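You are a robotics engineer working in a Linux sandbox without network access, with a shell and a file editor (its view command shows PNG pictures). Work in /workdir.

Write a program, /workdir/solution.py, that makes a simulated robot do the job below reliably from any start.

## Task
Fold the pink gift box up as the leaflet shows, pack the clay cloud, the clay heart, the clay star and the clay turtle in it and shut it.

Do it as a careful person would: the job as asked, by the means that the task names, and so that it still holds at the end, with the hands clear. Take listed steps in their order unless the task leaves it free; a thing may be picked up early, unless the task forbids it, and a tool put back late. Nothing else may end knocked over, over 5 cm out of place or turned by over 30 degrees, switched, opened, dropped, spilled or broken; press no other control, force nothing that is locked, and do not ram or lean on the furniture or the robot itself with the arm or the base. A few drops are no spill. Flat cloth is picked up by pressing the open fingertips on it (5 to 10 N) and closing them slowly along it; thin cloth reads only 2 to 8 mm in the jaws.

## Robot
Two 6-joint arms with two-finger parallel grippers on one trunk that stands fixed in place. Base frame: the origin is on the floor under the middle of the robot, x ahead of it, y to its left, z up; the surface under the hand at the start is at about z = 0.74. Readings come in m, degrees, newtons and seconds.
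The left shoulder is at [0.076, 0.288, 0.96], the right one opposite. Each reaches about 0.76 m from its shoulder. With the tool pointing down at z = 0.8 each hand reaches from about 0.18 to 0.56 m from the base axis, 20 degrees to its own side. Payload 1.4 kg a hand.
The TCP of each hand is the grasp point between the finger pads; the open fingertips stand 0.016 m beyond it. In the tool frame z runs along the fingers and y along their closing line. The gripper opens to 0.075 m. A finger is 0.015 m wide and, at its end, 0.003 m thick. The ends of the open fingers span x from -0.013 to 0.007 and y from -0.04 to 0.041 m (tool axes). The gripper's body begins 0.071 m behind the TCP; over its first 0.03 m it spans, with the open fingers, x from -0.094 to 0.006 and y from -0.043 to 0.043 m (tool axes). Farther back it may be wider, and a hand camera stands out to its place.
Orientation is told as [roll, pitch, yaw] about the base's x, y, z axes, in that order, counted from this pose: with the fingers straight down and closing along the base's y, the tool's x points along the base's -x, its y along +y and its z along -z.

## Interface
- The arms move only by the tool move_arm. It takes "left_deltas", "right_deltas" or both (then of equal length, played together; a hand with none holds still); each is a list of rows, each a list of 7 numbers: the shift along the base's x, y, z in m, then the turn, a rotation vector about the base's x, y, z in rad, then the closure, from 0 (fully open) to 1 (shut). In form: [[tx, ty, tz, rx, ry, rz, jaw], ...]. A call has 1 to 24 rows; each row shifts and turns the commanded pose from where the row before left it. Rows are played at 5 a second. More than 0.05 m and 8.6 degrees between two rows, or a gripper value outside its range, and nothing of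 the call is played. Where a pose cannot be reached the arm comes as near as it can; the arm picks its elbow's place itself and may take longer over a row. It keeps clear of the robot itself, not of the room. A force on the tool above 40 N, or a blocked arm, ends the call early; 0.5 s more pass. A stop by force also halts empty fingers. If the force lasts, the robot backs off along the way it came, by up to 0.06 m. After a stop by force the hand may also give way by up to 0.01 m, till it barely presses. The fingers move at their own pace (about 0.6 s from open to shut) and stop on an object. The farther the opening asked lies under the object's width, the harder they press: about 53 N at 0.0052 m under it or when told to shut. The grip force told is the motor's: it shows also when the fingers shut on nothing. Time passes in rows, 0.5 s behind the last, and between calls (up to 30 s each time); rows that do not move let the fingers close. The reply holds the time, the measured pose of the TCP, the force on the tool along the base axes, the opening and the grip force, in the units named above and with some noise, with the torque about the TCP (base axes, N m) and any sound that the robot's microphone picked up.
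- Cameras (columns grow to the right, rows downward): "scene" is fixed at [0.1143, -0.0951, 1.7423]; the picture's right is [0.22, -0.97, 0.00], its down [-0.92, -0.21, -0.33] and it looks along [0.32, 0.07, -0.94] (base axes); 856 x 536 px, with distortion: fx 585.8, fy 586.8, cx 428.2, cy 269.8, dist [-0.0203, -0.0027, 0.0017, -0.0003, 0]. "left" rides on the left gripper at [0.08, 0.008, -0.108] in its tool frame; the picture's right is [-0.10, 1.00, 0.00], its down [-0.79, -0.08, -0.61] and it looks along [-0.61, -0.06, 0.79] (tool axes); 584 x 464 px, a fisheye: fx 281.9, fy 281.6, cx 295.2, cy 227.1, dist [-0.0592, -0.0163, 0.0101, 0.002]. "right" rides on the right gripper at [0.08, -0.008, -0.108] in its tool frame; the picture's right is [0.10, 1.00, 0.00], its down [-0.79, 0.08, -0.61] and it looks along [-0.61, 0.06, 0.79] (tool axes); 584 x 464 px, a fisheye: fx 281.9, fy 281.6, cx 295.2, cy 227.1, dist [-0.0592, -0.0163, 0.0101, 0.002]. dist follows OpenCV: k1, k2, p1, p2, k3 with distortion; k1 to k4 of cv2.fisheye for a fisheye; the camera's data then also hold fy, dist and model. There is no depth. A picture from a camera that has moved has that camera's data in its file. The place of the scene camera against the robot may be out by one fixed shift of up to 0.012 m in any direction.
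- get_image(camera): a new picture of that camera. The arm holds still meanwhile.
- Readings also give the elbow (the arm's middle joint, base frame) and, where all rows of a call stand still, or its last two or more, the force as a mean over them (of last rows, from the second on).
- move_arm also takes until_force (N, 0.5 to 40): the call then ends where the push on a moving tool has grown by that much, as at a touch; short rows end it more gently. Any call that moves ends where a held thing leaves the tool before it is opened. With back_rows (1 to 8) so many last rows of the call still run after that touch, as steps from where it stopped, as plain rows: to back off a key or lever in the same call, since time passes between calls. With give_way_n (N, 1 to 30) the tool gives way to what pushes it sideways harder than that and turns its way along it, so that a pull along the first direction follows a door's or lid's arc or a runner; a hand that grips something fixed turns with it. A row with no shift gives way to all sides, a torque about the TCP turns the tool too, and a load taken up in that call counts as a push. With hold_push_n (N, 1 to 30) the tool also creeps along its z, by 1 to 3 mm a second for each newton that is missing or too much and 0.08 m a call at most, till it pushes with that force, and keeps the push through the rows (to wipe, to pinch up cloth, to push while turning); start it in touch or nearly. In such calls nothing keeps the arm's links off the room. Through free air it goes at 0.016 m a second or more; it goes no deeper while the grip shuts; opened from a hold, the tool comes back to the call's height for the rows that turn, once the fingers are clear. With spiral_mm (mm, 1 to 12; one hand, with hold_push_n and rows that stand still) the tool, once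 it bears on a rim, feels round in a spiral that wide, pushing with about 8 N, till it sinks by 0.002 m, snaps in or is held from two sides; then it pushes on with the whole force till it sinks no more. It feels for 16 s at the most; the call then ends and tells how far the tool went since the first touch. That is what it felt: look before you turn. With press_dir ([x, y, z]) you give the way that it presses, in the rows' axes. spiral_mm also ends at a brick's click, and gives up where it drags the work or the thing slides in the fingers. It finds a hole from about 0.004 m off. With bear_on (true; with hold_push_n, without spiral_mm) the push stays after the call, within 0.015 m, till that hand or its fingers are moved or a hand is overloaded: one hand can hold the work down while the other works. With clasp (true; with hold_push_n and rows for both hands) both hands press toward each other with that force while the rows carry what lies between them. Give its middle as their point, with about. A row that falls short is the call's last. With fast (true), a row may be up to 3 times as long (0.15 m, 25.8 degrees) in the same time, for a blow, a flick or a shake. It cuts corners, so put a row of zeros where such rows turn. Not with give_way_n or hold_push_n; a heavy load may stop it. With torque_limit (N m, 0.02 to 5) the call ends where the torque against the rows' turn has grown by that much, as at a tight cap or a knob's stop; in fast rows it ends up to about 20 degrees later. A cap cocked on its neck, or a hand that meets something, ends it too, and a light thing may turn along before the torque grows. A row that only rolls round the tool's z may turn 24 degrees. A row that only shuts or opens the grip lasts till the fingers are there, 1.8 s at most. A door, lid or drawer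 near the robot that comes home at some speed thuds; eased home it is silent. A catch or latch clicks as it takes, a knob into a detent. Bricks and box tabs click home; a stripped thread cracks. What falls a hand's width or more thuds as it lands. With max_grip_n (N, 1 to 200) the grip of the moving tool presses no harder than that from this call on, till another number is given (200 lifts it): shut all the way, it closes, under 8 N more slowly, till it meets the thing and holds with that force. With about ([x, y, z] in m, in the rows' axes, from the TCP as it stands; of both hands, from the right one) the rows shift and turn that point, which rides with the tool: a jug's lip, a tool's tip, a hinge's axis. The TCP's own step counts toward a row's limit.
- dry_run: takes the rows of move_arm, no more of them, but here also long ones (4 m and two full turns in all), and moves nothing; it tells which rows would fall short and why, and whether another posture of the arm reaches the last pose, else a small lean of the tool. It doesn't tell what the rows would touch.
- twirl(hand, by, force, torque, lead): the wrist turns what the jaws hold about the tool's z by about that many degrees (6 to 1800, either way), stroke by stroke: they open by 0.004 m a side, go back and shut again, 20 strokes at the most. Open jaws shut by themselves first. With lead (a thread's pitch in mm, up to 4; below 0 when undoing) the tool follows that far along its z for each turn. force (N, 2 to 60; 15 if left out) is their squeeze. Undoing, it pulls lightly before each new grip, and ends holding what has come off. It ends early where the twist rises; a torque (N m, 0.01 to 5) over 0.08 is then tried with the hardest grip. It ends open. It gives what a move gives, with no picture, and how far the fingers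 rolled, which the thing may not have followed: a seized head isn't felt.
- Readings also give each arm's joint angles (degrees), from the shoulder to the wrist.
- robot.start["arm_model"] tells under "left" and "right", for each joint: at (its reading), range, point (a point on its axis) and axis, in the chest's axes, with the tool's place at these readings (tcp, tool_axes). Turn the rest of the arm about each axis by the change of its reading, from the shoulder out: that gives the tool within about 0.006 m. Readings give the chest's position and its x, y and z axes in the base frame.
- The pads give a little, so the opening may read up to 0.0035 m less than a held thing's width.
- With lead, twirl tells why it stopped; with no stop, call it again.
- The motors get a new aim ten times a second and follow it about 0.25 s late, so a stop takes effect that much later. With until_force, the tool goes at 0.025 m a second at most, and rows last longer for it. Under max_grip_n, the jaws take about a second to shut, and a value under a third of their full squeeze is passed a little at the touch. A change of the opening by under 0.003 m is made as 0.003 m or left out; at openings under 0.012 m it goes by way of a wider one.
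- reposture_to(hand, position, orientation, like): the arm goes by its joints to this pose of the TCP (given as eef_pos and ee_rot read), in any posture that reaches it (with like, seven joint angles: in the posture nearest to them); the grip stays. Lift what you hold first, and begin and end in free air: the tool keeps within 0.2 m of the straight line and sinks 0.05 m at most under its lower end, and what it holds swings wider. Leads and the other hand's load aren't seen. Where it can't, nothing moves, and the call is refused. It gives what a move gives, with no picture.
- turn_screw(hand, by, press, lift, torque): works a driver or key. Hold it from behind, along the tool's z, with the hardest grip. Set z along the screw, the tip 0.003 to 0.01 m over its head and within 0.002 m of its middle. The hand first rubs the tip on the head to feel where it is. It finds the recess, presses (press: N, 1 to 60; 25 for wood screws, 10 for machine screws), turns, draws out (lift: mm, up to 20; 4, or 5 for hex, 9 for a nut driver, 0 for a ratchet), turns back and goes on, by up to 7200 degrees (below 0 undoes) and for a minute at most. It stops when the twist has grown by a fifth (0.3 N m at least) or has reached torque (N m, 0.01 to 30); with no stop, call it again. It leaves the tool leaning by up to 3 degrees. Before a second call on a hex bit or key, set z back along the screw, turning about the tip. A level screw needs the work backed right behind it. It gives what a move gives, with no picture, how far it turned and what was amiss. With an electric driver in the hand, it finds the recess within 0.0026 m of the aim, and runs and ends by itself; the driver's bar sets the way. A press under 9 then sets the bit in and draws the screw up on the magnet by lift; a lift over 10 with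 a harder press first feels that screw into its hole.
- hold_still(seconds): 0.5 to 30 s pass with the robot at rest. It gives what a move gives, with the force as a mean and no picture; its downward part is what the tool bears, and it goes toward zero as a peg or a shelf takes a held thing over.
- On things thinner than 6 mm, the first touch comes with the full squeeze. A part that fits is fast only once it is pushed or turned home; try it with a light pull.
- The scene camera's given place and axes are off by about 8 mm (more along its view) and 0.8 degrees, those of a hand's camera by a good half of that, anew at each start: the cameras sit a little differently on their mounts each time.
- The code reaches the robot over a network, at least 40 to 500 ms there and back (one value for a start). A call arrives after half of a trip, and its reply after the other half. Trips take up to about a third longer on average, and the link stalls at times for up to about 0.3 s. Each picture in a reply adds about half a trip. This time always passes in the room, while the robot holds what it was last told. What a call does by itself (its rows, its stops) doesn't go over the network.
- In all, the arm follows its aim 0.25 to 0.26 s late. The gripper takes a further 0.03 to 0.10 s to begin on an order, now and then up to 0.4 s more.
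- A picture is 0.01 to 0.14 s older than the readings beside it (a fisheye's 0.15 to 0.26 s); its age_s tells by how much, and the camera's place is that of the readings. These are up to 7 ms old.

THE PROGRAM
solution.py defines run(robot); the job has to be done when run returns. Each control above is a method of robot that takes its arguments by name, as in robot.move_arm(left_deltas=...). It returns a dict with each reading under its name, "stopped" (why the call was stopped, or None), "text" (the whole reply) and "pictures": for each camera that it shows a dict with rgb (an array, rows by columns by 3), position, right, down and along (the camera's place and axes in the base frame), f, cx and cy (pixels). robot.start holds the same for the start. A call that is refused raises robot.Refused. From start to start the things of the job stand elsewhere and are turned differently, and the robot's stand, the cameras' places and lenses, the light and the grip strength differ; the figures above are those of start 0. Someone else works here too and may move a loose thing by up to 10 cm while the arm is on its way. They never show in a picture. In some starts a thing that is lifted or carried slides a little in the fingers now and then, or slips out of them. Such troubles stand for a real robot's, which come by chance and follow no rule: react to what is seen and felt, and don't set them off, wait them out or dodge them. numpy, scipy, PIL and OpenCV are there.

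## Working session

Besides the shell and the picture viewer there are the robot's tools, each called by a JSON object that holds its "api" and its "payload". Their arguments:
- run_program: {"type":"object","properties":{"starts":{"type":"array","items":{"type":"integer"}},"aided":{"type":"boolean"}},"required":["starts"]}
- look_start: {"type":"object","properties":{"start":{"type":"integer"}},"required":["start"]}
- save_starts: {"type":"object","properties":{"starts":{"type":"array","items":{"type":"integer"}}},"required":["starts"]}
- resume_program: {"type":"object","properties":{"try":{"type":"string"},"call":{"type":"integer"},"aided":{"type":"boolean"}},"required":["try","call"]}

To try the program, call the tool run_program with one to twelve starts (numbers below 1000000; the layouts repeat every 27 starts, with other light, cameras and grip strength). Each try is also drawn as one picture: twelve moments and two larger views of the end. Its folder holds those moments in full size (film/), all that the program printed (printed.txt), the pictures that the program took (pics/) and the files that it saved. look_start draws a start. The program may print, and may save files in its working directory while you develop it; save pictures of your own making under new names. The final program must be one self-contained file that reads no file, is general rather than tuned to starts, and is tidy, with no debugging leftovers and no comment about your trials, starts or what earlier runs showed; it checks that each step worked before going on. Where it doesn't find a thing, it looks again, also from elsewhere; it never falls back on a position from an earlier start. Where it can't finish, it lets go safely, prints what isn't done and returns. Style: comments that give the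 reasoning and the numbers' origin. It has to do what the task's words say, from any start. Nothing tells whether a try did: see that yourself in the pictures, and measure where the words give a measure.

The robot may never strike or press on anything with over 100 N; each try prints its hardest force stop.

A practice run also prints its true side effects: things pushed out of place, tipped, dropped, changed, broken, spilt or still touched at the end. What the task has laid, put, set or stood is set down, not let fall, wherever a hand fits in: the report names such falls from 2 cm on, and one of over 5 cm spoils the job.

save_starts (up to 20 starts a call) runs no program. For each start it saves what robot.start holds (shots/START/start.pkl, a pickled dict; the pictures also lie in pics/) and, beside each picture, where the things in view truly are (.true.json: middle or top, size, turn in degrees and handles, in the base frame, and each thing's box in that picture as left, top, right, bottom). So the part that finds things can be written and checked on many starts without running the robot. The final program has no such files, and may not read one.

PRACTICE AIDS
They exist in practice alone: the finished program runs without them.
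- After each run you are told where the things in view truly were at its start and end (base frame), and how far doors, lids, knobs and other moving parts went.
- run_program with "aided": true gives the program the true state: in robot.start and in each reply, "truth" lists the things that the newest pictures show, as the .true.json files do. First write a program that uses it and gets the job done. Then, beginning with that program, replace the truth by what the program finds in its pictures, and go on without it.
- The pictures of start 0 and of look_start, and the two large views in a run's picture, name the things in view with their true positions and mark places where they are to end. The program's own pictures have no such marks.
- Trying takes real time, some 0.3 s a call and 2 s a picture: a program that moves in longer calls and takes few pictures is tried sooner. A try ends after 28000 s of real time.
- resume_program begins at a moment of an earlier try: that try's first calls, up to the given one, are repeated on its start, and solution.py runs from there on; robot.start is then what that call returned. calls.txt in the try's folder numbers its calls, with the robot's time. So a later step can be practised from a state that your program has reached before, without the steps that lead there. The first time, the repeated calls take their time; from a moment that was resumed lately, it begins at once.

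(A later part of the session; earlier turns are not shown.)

View /workdir/runs/075_start112/film.png

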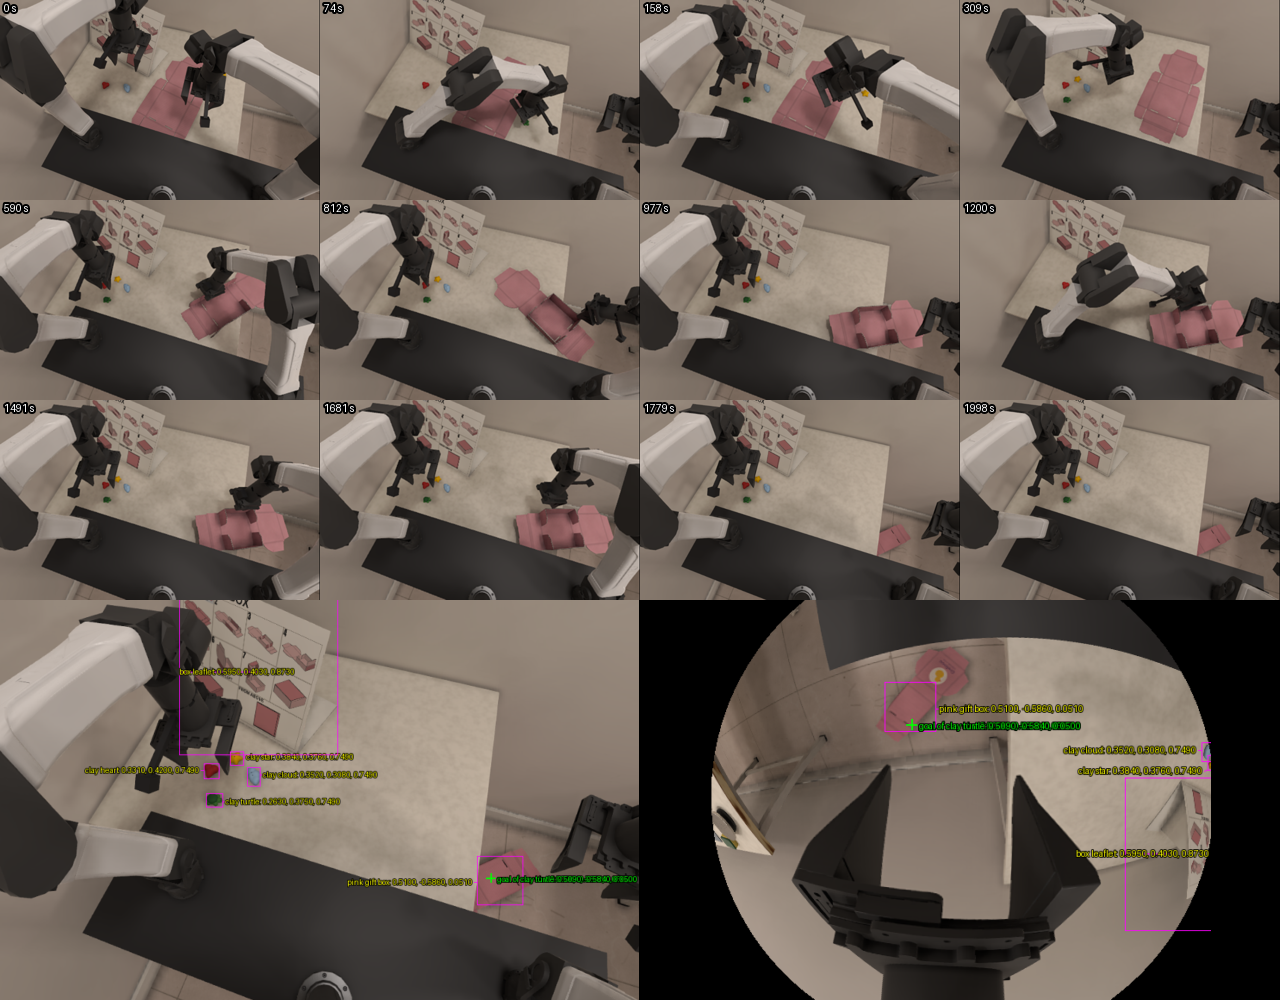

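```bash
cd /workdir && cat dev/replay.py; ls runs/075_start112/pics | grep png | tr '\n' ' '; echo; sed -n '300,480p' runs/075_start112/calls.txt | cut -c1-110 | head -50
```

```text
"""replays pictures of a clean run: S=begin(run) does the survey from its pictures; P(S,run,name) loads one"""
exec(open('/workdir/dev/rl.py').read()); import json,os
def raw(r,f):
    p=json.load(open(f'{rundir(r)}/pics/{f}.json')); p['rgb']=cv2.imread(f'{rundir(r)}/pics/{f}.png')[...,::-1].copy(); return p
def P(S,r,f):
    p=raw(r,f); a={'left':S.left,'right':S.right}.get(f.split('_')[1])
    for b in S.arms: b.joints=b.solve(parking(b))[0]-b.offsets; b.opening=OPEN
    if a: a.joints=a.chain.solve(View(p).frame@inverse(a.nominal))[0]
    q=Picture(p,a,np.vstack([b.balls() for b in S.arms if b is not a])); q.entry=dict(n=int(f.split('_')[0])); return q
def begin(r):
    S=Job(types.SimpleNamespace(start=start(r)))
    for a in S.arms: a.nominal=a.mount
    F=sorted(os.path.basename(f)[:-4] for f in glob.glob(rundir(r)+'/pics/*.png'))[3:16]; ps=[P(S,r,f) for f in F]
    for a in S.arms: S.mount_camera(a,[p for p in ps if p.arm is a])
    S.find_blank(ps[:2]+ps[7:]+ps[2:7]); return S
000_left.png 000_right.png 000_scene.png 004_scene.png 007_left.png 011_left.png 015_left.png 018_left.png 022_left.png 026_left.png 031_right.png 034_right.png 039_right.png 042_right.png 046_right.png 050_right.png 055_left.png 071_left.png 076_right.png 087_right.png 091_right.png 105_scene.png 108_left.png 113_right.png 118_right.png 131_right.png 136_left.png 151_left.png 159_left.png 163_right.png 172_scene.png 175_left.png 179_right.png 191_left.png 194_right.png 202_scene.png 205_left.png 209_right.png 217_right.png 220_left.png 251_left.png 278_right.png 292_right.png 303_right.png 313_right.png 319_left.png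 331_left.png 343_left.png 349_right.png 361_right.png 370_left.png 381_right.png 388_left.png 401_left.png 410_right.png 420_right.png 427_scene.png 430_left.png 434_right.png 440_left.png 447_scene.png 450_left.png 454_right.png 460_left.png 467_scene.png 470_left.png 474_right.png 480_right.png 484_scene.png 487_left.png 491_right.png 495_right.png 500_scene.png 503_left.png 507_right.png 512_left.png 519_scene.png 522_left.png 526_right.png 531_left.png 535_scene.png 538_left.png 542_right.png 549_right.png 554_scene.png 557_left.png 561_right.png 565_right.png 570_scene.png 573_left.png 577_right.png 582_left.png 590_scene.png 593_left.png 597_right.png 603_right.png 609_scene.png 612_left.png 616_right.png 622_right.png 628_scene.png 631_left.png 635_right.png 640_left.png 647_scene.png 650_left.png 654_right.png 659_right.png 666_scene.png 669_right.png 
300 685.1 s move_arm
301 688.2 s move_arm
302 689.3 s hold_still
303 689.3 s get_image
304 691.2 s move_arm
305 693.8 s move_arm
306 697.3 s move_arm
307 700.6 s move_arm
308 708.4 s hold_still
309 710.6 s move_arm
310 711.4 s move_arm
311 713.3 s move_arm
312 714.9 s move_arm
313 716.0 s hold_still
314 716.1 s get_image
315 724.0 s dry_run
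316 724.7 s move_arm
317 726.3 s move_arm
318 727.9 s move_arm
319 731.0 s move_arm
320 733.5 s move_arm
321 734.6 s hold_still
322 734.6 s get_image
323 736.3 s move_arm
324 738.7 s move_arm
325 743.5 s move_arm
326 744.3 s move_arm
327 745.9 s move_arm
328 747.5 s move_arm
329 751.3 s move_arm
330 754.6 s move_arm
331 757.9 s move_arm
332 759.0 s hold_still
333 759.0 s get_image
334 760.8 s move_arm
335 763.2 s move_arm
336 764.0 s move_arm
337 768.4 s move_arm
338 769.5 s hold_still
339 769.6 s get_image
340 771.8 s move_arm
341 773.6 s move_arm
342 776.0 s move_arm
343 777.5 s move_arm
344 779.5 s move_arm
345 785.0 s move_arm
346 792.5 s hold_still
347 795.0 s move_arm
348 795.8 s move_arm
349 797.4 s move_arm
```

```bash
cd /workdir && cat src/e_work.py
```

```text
# ---------------------------------------------------------------------------
# Choosing how and where to do a piece of work, and bringing the card there
# ---------------------------------------------------------------------------
HOVER = 0.045  # a hand comes in from this far behind its grip
SIDES = ("left side", "right side")
WINGS = ("left wing", "right wing")
BACK_EARS = ("left back ear", "right back ear")
AROUND = 0.045  # opening of jaws that go round a panel
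WALLS = np.array([0.07, 0.072])  # half the room inside the box
REGRIP = 100  # added to the steps of a slide that takes more than one grip


def places_around(frame):
    """A grid of places (x, y, heading) where both hands reach the box's floor, and the index of this frame in it."""
    axes = []
    for here, low, high in zip(frame[:2, 3], (0.29, -0.21), (0.55, 0.13)):
        axes.append(here + 0.02 * np.arange(min(0, np.ceil((low - here) / 0.02)), max(0, (high - here) // 0.02) + 1))
    axes.append(flat_place(frame)[2] + np.arange(-150, 151, 10))
    index = tuple(np.abs(axis - here).argmin() for axis, here in zip(axes, flat_place(frame)))
    return np.stack(np.meshgrid(*axes, indexing="ij"), -1), index


def flood(free, start):
    """How many steps lead from the start to each free node of a grid."""
    steps = np.full(free.shape, np.inf)
    steps[start] = 0
    while True:
        farther = np.where(free, np.minimum(steps, ndimage.minimum_filter(steps, 3, mode="nearest") + 1), steps)
        if (farther == steps).all():
            return steps
        steps = farther


def flooded_path(steps, start, goal):
    """The nodes from start to goal: back through the flood, as near to the straight line as it allows."""
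    path = [goal]
    while path[0] != start:
        count, node = steps[path[0]], np.array(path[0])
        line = start + (goal - np.array(start)) * (count - 1 - steps[start]) / (steps[goal] - steps[start])
        before = [other for other in np.argwhere(steps == count - 1) if np.abs(other - node).max() == 1]
        path.insert(0, tuple(min(before, key=lambda other: norm(other - line))))
    return path


def pinch(name, along, out, slant, flip):
    """A grip on a panel, in the axes of the flat blank, so far along its crease and out from it.

    The hand comes from the panel's free end, slanted toward the crease's y; flip tells on which side its camera is.
    """
    sin, cos = sincos(slant)
    x, z = flip * np.array([-sin, cos, 0]), -np.array([cos, sin, 0])
    return PANELS[name].axes @ pose(np.column_stack([x, np.cross(z, x), z]), [out, along, 0]) @ shift(-TIP)


def upright(tip, yaw, lean=0.0, toward=None):
    """Fingers down at a point; they lean to the camera's side, or toward a given heading."""
    toward = yaw + 180 if toward is None else toward
    tilt = about(UP, toward) @ about(LEFT, lean) @ about(UP, yaw - toward)
    return pose(tilt @ TOOL_DOWN, tip) @ shift(-TIP)


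def parking(arm):
    """Out of the card's and the other hand's way."""
    return upright([0.25, 0.32 * arm.side, 0.95], 10 * arm.side, 5)


class Way:
    """One way for one hand to take part in a piece of work: its poses, in the axes of the card's place."""

    def __init__(self, arm, tools, shapes, opening=0.003, touches=(), cost=0.0, **details):
        self.arm, self.shapes, self.touches, self.cost = arm, shapes, touches, cost
        self.tools = np.broadcast_to(tools, (len(shapes), 4, 4))
        self.openings = np.broadcast_to(opening, len(shapes))
        self.wall = self.grip = None
        self.loads = []  # aims with the forces that the hand will use, where these are large
        self.give = 0.11  # an arm that yields much farther to a load counts as blocked
        self.__dict__.update(details)


Plan = collections.namedtuple("Plan", "score way helper frame node slides")


class Worker(Sight):
    """Margins are shares of what is ample: 1 is all that one could wish, 0 is touch or the end of reach."""

    def __init__(self, robot):
        super().__init__(robot)
        self.chance = np.random.default_rng(0)
        self.fickle = 0.0  # how much chance there is in a choice; more after a failure

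    def in_box(self, place):
        return self.locked and (np.abs(apply(inverse(self.card.frame), place)[:2]) < WALLS).all()

    def packed(self):
        return [name for name, figure in self.figures.items() if self.in_box(figure.place)]

    def figure_balls(self, *but):
        return np.array([(*figure.place, figure.radius) for name, figure in self.figures.items()
                         if name not in but and name not in self.taken]).reshape(-1, 4)

    def margin(self, arm, tools):
        """Of reach, and of room toward stand, leaflet, wall and table."""
        margin = np.atleast_1d(arm.spare(tools) / 15)
        good = margin > 0
        places, radii = apply(np.reshape(tools, margin.shape + (4, 4))[good], BULK[:, :3]), BULK[:, 3]
        margin[good] = np.min([margin[good], (from_stand(places) - radii).min(-1) / 0.025,
                               (self.from_room(places) - radii).min(-1) / 0.04,
                               (places[..., 2] - radii - TABLE)[:, :-1].min(-1) / 0.015], 0)
        return np.minimum(margin, 1)

    def card_margin(self, shapes, frames, berth=0.02, passing=False):
        """How clear the card is, in these shapes and places, of leaflet, stand and figures (berth is ample there)."""
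        rims = np.vstack([shape.rims() for shape in shapes])
        outline = rims[cv2.convexHull(rims[:, :2].astype("float32"), returnPoints=False)[:, 0]]
        outline = np.linspace(outline, np.roll(outline, 1, 0), 4, endpoint=False).reshape(-1, 3)
        points = apply(frames, outline)
        margin = np.minimum(self.from_room(points).min(-1), points[..., 0].min(-1) - 0.1) / 0.02
        if rims[:, 2].max() > 0.12:
            margin = np.minimum(margin, apply(frames, rims[rims[:, 2] > 0.12])[..., 0].min(-1) / 0.02 - STAND[0] / 0.02)
        if passing:
            rims = rims[rims[:, 2] < 2 * FIGURE_HEIGHT]  # the open lid may pass over a figure
        for *place, radius in self.figure_balls(*self.packed()):
            local = apply(inverse(frames), np.array(place))
            margin = np.minimum(margin, (cdist(local[:, :2], rims[:, :2]).min(1) - radius) / berth)
        return np.minimum(margin, 1)

    def own_margin(self, way):
        """Of the hand toward the card. Fingertips have to come near it, so they count as thinner."""
        margin = 1.0
        for tool, shape, opening in zip(way.tools, way.shapes, way.openings):
            hand = hand_balls(opening)
            hand[:, 3] -= np.interp(hand[:, 2], [-0.045, -0.015], [0, 0.009])
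            margin = min(margin, shape.clearance(moved(hand, tool), way.touches) / 0.012)
        return margin

    def margins(self, way, frames):
        margin = np.full(len(frames), self.own_margin(way))
        for tool in np.unique(way.tools, axis=0):
            good = margin > 0
            if good.any():
                margin[good] = np.minimum(margin[good], self.margin(way.arm, frames[good] @ tool))
        for load in way.loads:
            good = margin > 0
            if good.any() and load.force.any():
                # Under a load the pose asked for lies beyond the true one, and the robot keeps that one off its stand.
                aim = load.within(frames[good])
                asked = way.arm.chain.forward(way.arm.bearing(aim) + way.arm.offsets)[0]
                margin[good] = np.min([margin[good], (way.give - norm((asked - aim.tool)[:, :3, 3])) / 0.03,
                                       (from_stand(apply(asked, BULK[:, :3])) - BULK[:, 3]).min(-1) / 0.025], 0)
        return margin

    def joint_margin(self, ways, shapes, frame):
        """Of whole arms toward each other, the card and the figures."""
        margin, figures = 1, self.figure_balls(*self.packed())
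        for way in ways:
            # In a wide turn the wrist may pass through poses that it cannot take.
            halves = [between(a, b, share) for a, b in zip(way.tools, way.tools[1:]) for share in (0.25, 0.5, 0.75)]
            margin = min(margin, (way.arm.spare(frame @ np.array(halves or way.tools)).min() + 1) / 8)
        for number, shape in enumerate(shapes):
            # A way with one pose keeps it; one with fewer poses than there are shapes has left by then.
            arms = [way.arm.balls(way.arm.solve(frame @ way.tools[number % len(way.tools)])[0],
                                  hand_balls(way.openings[number % len(way.tools)]))
                    for way in ways if not 1 < len(way.tools) <= number]
            for balls in arms:
                # Fingers are meant to come near the card; their roots may lie against it.
                stout = moved(balls[balls[:, 3] > 0.0095], inverse(frame))
                stout[:, 3] -= 0.009 * (stout[:, 3] < 0.013)
                margin = min(margin, shape.clearance(stout) / 0.012, apart(balls, figures) / 0.01,
                             (self.from_room(balls[:, :3]) - balls[:, 3]).min() / 0.02)
            if len(arms) == 2:
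                margin = min(margin, (apart(*arms) - 0.01) / 0.04)
        if len(ways) == 2 and margin > 0:
            # In a wide turn a hand may sweep through the other one, unless that has let go of its wall and is parked.
            for number in range(1, len(ways[1].tools if ways[1].wall and len(ways[1].tools) > 1 else shapes)):
                pairs = [way.tools[[min(n, len(way.tools) - 1) for n in (number - 1, number)]] for way in ways]
                count = 1 + int(np.degrees(norm(gap(*pairs[0])[3:])) / 22)
                for share in np.arange(1, count) / count:
                    arms = [way.arm.balls(way.arm.solve(frame @ between(*pair, share))[0], hand_balls(way.openings[-1]))
                            for way, pair in zip(ways, pairs)]
                    margin = min(margin, (apart(*arms) - 0.01) / 0.04)
        if len(ways) == 2 and all(way.loads for way in ways) and margin > 0:
            # The robot keeps the poses that are asked for apart, and under a load these lie far beyond the true ones.
            for aims in itertools.product(ways[0].loads, ways[1].loads[:1]):
                arms = [way.arm.balls(way.arm.bearing(aim.within(frame)) + way.arm.offsets, hand_balls(way.openings[0]))
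                        for way, aim in zip(ways, aims)]
                margin = min(margin, apart(*arms) / 0.08)
        return margin

    def robot_allows(self, ways, frame):
        """The robot keeps its arms farther apart than their shapes need, and goes by the poses asked for; ask it."""
        aims = [way.loads or [Aim(tool) for tool in way.tools] for way in ways]
        count = len(aims[0]) if ways[1].loads or len(aims[1]) == 1 else min(map(len, aims))
        rows = {}
        for way, some in zip(ways, aims):
            arm = way.arm
            path = [Aim(way.tools[0])] + (some[:count] if len(some) >= count else some[:1] * count)
            tools = [arm.command] + [arm.chain.forward(arm.bearing(aim.within(frame)))[0] for aim in path]
            rows[arm.name + "_deltas"] = [[*map(float, gap(a, b)), 0.5] for a, b in zip(tools, tools[1:])]
        try:
            text = self.robot.dry_run(**rows)["text"]
        except self.robot.Refused:
            return True
        return "other arm" not in text or "(row 1:" in text

    def holds(self, way):
        return self.holder and self.holder.arm is way.arm and np.array_equal(self.holder.grip, way.grip)

    def taking_margin(self, way, frame):
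        """Of a hand that comes to a new grip on a wall, while the other is parked."""
        if not way.wall or self.holds(way):
            return 1
        other, shapes = self.other(way.arm), way.shapes[:1] * 2
        taking = Way(way.arm, [way.tools[0], backed(way.tools[0], HOVER)], shapes, 0.036, way.touches)
        parked = Way(other, inverse(frame) @ parking(other), shapes, OPEN)
        return min(self.margins(taking, frame[None])[0], self.joint_margin([taking, parked], shapes, frame))

    def roomy_places(self):
        """The grid of places as frames, the card's node in it, and where the card has room."""
        places, here = places_around(self.card.frame)
        frames = place_at(*np.moveaxis(places, -1, 0))
        room = self.card_margin([self.shape()], frames.reshape(-1, 4, 4), passing=True).reshape(places.shape[:3])
        return frames, here, room >= min(0.3, room[here] - 0.1)

    def slides(self, grips):
        """For each of these grips that can be had now: in how many steps it slides the card to each place."""
        frames, here, roomy = self.roomy_places()
        found = []
        for way in grips:
            if self.taking_margin(way, frames[here]) > 0.2:
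                reach = np.full(roomy.shape, -np.inf)
                reach[roomy] = self.margin(way.arm, frames[roomy] @ way.tools[0])
                found.append((way, flood(reach >= min(0.3, reach[here] - 0.1), here), reach))
        return found

    def choose(self, ways, helps=(), slides=(), heading=np.inf, berth=0.02):
        """The best of these ways, the best help by the other hand, and the best place that the card can be slid to."""
        places, here = places_around(self.card.frame)
        steps = np.min([flood(np.zeros(places.shape[:3], bool), here)] + [slide[1] for slide in slides], 0)
        nodes = np.argwhere((steps < np.inf) & (np.abs(places[..., 2]) <= heading))
        if not len(nodes):
            raise Trouble("no room to turn the card")
        frames = place_at(*places[tuple(nodes.T)].T)
        room = self.card_margin(ways[0].shapes + ways[-1].shapes, frames, berth) if slides else np.ones(1)
        nodes, frames, room = nodes[room > 0], frames[room > 0], room[room > 0]
        # Sliding the card far costs time and is a risk; so is a new grip.
        away = norm(nodes - here)
        toll = (0.018 * away + 0.04 * (away > 0) + 0.15 * (steps[tuple(nodes.T)] >= REGRIP)
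                + self.fickle * self.chance.random(len(nodes)))

        def rated(candidates):
            found = [(way, np.minimum(room, self.margins(way, frames))) for way in candidates]
            return [(way, margin, way.cost + self.fickle * self.chance.random())
                    for way, margin in found if margin.max(initial=0) > 0]

        options = []
        helpers = rated(helps) if helps else [(None, room, 0)]
        for (way, first, cost), (helper, second, more) in itertools.product(rated(ways), helpers):
            if helper is None or helper.arm is not way.arm:
                margin = np.minimum(first, second)
                best = np.argmax(np.where(margin > 0, margin - toll, -9))
                if margin[best] > 0:
                    options.append((margin[best], toll[best] + cost + more, way, helper, best))
        checked = []
        for margin, cost, way, helper, best in sorted(options, key=lambda option: option[1] - option[0])[:1200]:
            if sum(plan.score >= margin - cost for plan in checked) >= 12:
                break
            margin = min(margin, self.joint_margin([way, helper] if helper else [way], way.shapes, frames[best]))
            if margin > 0:
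                margin = min(margin, 3 * self.taking_margin(helper or way, frames[best]))
            if margin > 0:
                checked.append(Plan(margin - cost, way, helper, frames[best], tuple(nodes[best]), slides))
        for plan in sorted(checked, key=lambda plan: -plan.score)[:40]:
            if plan.helper is None or self.robot_allows([plan.way, plan.helper], plan.frame):
                return plan
        raise Trouble("no way to reach it")

    @staticmethod
    def best_of(planner, choices):
        plans = []
        for choice in choices:
            with contextlib.suppress(Trouble):
                plans.append(planner(choice))
        if not plans:
            raise Trouble("no way to reach it")
        return max(plans, key=lambda plan: plan.score)

    def shape(self):
        """The card as it is, in the axes of its place."""
        return Card(np.eye(4), self.card.angles)

    def wall_grips(self, walls, shapes=None):
        """Ways to hold the card by a standing wall; the present one is the cheapest."""
        shapes = shapes or [self.shape()]
        grips = []
        for arm, wall, along, slant, flip in itertools.product(
                self.arms, walls, (-0.025, 0.025), (-42, -28, -12, 12, 28, 42), (1, -1)):
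            if flip * slant > -20:
                grips.append((arm, wall, pinch(wall, along, 0.026, slant, flip), 0.15))
        if self.holder and self.holder.wall in walls:
            grips.append((self.holder.arm, self.holder.wall, self.holder.grip, 0))
        return [Way(arm, [shape.frames[wall] @ grip for shape in shapes], shapes, 0.009 if wall == "front" else 0.003,
                    [wall] + ["rim", "inner", "left front ear", "right front ear"] * (wall == "front"),
                    cost, wall=wall, grip=grip) for arm, wall, grip, cost in grips]

    def any_slides(self):
        """For the flat blank and after a failure, a last entry without a grip adds places that take several slides."""
        grips = self.wall_grips(["front"] * self.locked + [name for name in SIDES if self.card.angles[name] > 45])
        slides = self.slides(grips)
        if not grips or slides and self.fickle:
            _, here, roomy = self.roomy_places()
            slides.append((None, REGRIP + flood(roomy, here), roomy))
        return slides

    def travel(self, arm, tool, opening=None, load=(), card=None):
        """Through free air, by the joints, to a pose in the base frame; load is what the hand holds, as balls."""
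        end, spare = arm.solve(tool)
        if spare < 0:
            raise Trouble(f"the {arm.name} hand cannot reach that far")
        opening = arm.wanted_opening if opening is None else opening
        hand = np.vstack([hand_balls(opening), *load])
        other, figures, card = self.other(arm).balls(), self.figure_balls(), card or self.card

        def clearance(joints):
            balls = arm.balls(joints, hand)
            places, radii = balls[:, :3], balls[:, 3]
            stand = np.where(places[:, 2] - radii < 1.0, from_stand(places), 1)  # the upper arm rises from it
            fixed = np.min([places[:, 2] - TABLE, stand, self.from_room(places) - 0.005], 0) - radii
            return min(fixed.min(), apart(balls, figures),
                       apart(balls, other) - 0.03, card.clearance(balls) if card else 1)

        if clearance(end) < -0.025:
            raise Trouble(f"there is no room for the {arm.name} hand")
        path, arm.trim = [arm.goal + arm.offsets], np.zeros(6)
        for joints in route(arm, end, clearance)[1:]:
            count = 1 + int(np.abs((joints - path[-1]) / [0.08, 0.08, 0.09, 0.11, 0.11, 0.13]).max())
            path += list(np.linspace(path[-1], joints, count + 1)[1:])
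        # Jaws that opened within the box would bend its ears out.
        free = next((n for n, joints in enumerate(path) if opening <= arm.wanted_opening or clearance(joints) > 0.012),
                    len(path) - 1)
        self.move({arm: [Aim(tool, opening=opening if n >= free else None)
                         for n, tool in enumerate(arm.chain.forward(np.array(path[1:] + path[-1:]))[0])]}, step=0.045)
        arm.rebase()

    def park(self, *arms):
        for arm in arms:
            if norm(gap(arm.aim.tool, parking(arm))[:3]) > 0.03:
                self.travel(arm, parking(arm))

    def look_round(self):
        """The card from the scene's camera and from both hands, and the figures anew."""
        self.park(*self.arms)
        for figure in self.figures.values():
            figure.spread = 0.05
        # The scene's camera is too far off to tell creases, but it shows where the hands are to look.
        pictures, before = [self.picture(None)], (self.state.copy(), self.covariance.copy())
        self.study(pictures, 0.24, 177)
        for arm in self.arms:
            for lean, yaw in ((25, -45), (10, -20), (20, 0)):
                # After a failure the hands look from elsewhere.
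                *astray, turned = self.fickle * self.chance.uniform(-1, 1, 4) * [0.12, 0.12, 0.04, 60]
                place = np.clip(self.card.frame[:3, 3] + [-0.03, 0.09 * arm.side, 0.2], [0.3, -0.25, 0], [0.46, 0.2, 1])
                with contextlib.suppress(Trouble):
                    self.travel(arm, upright(place + astray, yaw * arm.side + turned, lean), OPEN)
                    pictures.insert(0, self.picture(arm))
                    break
            self.park(arm)
        self.state, self.covariance = self.reset(PLACE, self.state[PLACE], [0.015, 0.015, 0.07], *before)
        found = self.study(pictures, 0.24, 177)
        for picture in pictures:
            self.spot_figures(picture)
        if not found:
            raise Trouble("the card is not to be made out")

    def on_card(self, aim):
        return (aim if isinstance(aim, Aim) else Aim(aim)).within(self.card.frame)

    def hover(self, arm, tool, opening):
        """Goes to a pose in the card's axes and looks; follows the card if it proves to be elsewhere."""
        for _ in range(3):
            self.travel(arm, self.card.frame @ tool, opening)
            self.look(arm)
            if norm(gap(arm.tool, self.card.frame @ tool)[:3]) < 0.02:
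                return
        raise Trouble("the card is not where it was seen")

    def clamp(self, arm, aim=None):
        """Shuts the jaws on card. Empty they read 0, on one ply 2.3 mm."""
        arm.wanted_opening = 0
        self.move({arm: aim or arm.aim}, step=0.004, rest=4, max_grip_n=50)
        self.check_grip(arm)

    @staticmethod
    def check_grip(arm):
        if not 0.001 < arm.opening < 0.013:
            raise Trouble(f"the {arm.name} hand has no hold of the card")

    def open_and_leave(self, arm):
        self.move({arm: Aim(arm.aim.tool, opening=arm.wanted_opening)})
        self.jaws(arm, np.clip(arm.opening + 0.014, 0.03, OPEN))
        tools = [backed(arm.aim.tool, distance) for distance in (0.015, 0.03, HOVER)]
        self.move({arm: [Aim(tool) for tool in tools if arm.spare(tool) > 0] or arm.aim}, step=0.015)

    def let_go(self):
        if self.holder:
            arm, self.holder = self.holder.arm, None
            self.open_and_leave(arm)
            self.believe(self.card)

    def take(self, way):
        if not self.holds(way):
            self.let_go()
            self.park(self.other(way.arm))
            self.hover(way.arm, backed(self.shape().frames[way.wall] @ way.grip, HOVER), 0.036)
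            self.move({way.arm: Aim(self.card.frames[way.wall] @ way.grip)})
            self.settle(way.arm, 0.003)
            self.clamp(way.arm)
            self.holder = way

    def bring(self, plan):
        """Slides the card to the plan's place, if it is not there; then the helper takes its wall."""
        places, here = places_around(self.card.frame)
        if plan.node != here:
            goal, slides = plan.node, [slide for slide in plan.slides if slide[0]]
            if not slides:
                self.shove([place_at(*places[node]) for node in flooded_path(plan.slides[0][1], here, goal)])
                raise Again
            if all(steps[goal] == np.inf for _, steps, _ in slides):
                # No one grip takes the card all the way, so it goes as far as one does.
                onward = flood(plan.slides[-1][2], goal)
                left = np.min([np.where(steps < np.inf, onward - 3 * reach, np.inf) for _, steps, reach in slides], 0)
                goal = np.unravel_index(left.argmin(), left.shape)

            def toll(slide):
                way, steps, reach = slide
                keeps = plan.helper and plan.helper.wall == way.wall and plan.helper.arm is way.arm \
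                    and np.array_equal(plan.helper.grip, way.grip)
                return 0.02 * steps[goal] + way.cost - 0.15 * bool(keeps) - 0.5 * min(reach[here], reach[goal])

            way, steps, _ = min((slide for slide in slides if slide[1][goal] < np.inf), key=toll)
            self.slide(way, [place_at(*places[node]) for node in flooded_path(steps, here, goal)])
            if goal != plan.node:
                raise Again
        if plan.helper and plan.helper.wall:
            self.take(plan.helper)

    def slide(self, way, frames):
        arm = way.arm
        self.take(way)
        self.park(self.other(arm))
        held = inverse(self.card.frame) @ arm.aim.tool
        self.move({arm: [Aim(frame @ held) for frame in frames]}, step=0.02, rest=1)
        for name in self.packed():
            self.figures[name].place = apply(frames[-1] @ inverse(self.card.frame), self.figures[name].place)
        self.believe(self.card.at(frames[-1]), 0.008)
        self.check_grip(arm)

    def plan_shove(self, frames):
        """A spot of the flat blank for each hand; small panels turn most easily under a finger."""
        shapes = [self.shape().at(inverse(self.card.frame) @ frame) for frame in frames]
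        spots = [(-0.165, 0.045), (0, 0.05), (0.18, 0.04), (0.21, 0.092)]
        if max(self.card.angles[name] for name in SIDES) < 8:
            spots += [(-0.108, 0.1), (0, 0.105), (0.108, 0.1)]
        ways = {arm: [] for arm in self.arms}
        for arm, (x, y), s, yaw, lean in itertools.product(self.arms, spots, (1, -1), range(0, 360, 60), (0, 15, 30)):
            tips = apply(np.array(frames), np.array([x, s * y, 0.004]))
            toward = np.degrees(np.arctan2(*(arm.chain.foot - tips).T[1::-1]))
            tools = inverse(self.card.frame) @ upright(tips, toward + yaw, lean, toward)
            cost = lean / 200 + 0.3 * (y < 0.06) - 3 * arm.side * tips[:, 1].mean()
            ways[arm].append(Way(arm, tools, shapes, 0, NAMES, cost))
        return self.choose(ways[self.left], ways[self.right])

    def shove(self, frames):
        """Card clings to fingertips more than to the table. Both hands press on the blank, as one could not turn it."""
        for count in sorted({len(frames), *np.linspace(2, len(frames), 4).astype(int)}, reverse=True):
            with contextlib.suppress(Trouble):
                frames = frames[:count]
                _, *ways, _, _, _ = self.plan_shove(frames)
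                break
        else:
            raise Trouble("no way to slide the blank")
        self.park(*self.arms)
        for way in ways:
            self.hover(way.arm, backed(way.tools[0], 0.025), 0)
        paths = {}
        for way in ways:
            # The table's friction is half of what presses the card on it.
            pulls = 0.5 * unit(np.diff(way.tools[:, :3, 3], axis=0) + 1e-9)
            paths[way.arm] = [self.on_card(Aim(tool, 8 * (pull - UP))) for tool, pull in zip(way.tools, [0, *pulls])]
        self.move({way.arm: [self.on_card(way.tools[0]), paths[way.arm][0]] for way in ways}, step=0.007)
        self.move(paths, step=0.008, rest=1)
        self.lift_off(*self.arms)
        self.believe(self.card.at(frames[-1]), 0.02)
        self.look_round()

    def presses(self, spots, shapes, newtons, height=0.005):
        """Ways to hold the card down with shut fingertips."""
        flat = [name for name in NAMES if all(abs(shape.frames[name][2, 2]) > 0.99 for shape in shapes)]
        leans = [(0, 0)] + list(itertools.product((12, 24), range(0, 360, 45)))
        tools = [(upright([*spot, height], yaw, lean, toward), lean)
                 for spot, yaw, (lean, toward) in itertools.product(spots, range(0, 360, 45), leans)]
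        return [Way(arm, tool, shapes, 0, flat, lean / 300, loads=[Aim(tool, -newtons * UP)])
                for arm in self.arms for tool, lean in tools]

    def press(self, way):
        self.hover(way.arm, backed(way.tools[0], 0.025), way.openings[0])
        self.move({way.arm: [self.on_card(way.tools[0]), self.on_card(way.loads[-1])]}, step=0.007)

    def lift_off(self, *arms):
        self.move({arm: [Aim(arm.aim.tool), Aim(backed(arm.aim.tool, 0.025))] for arm in arms})
```

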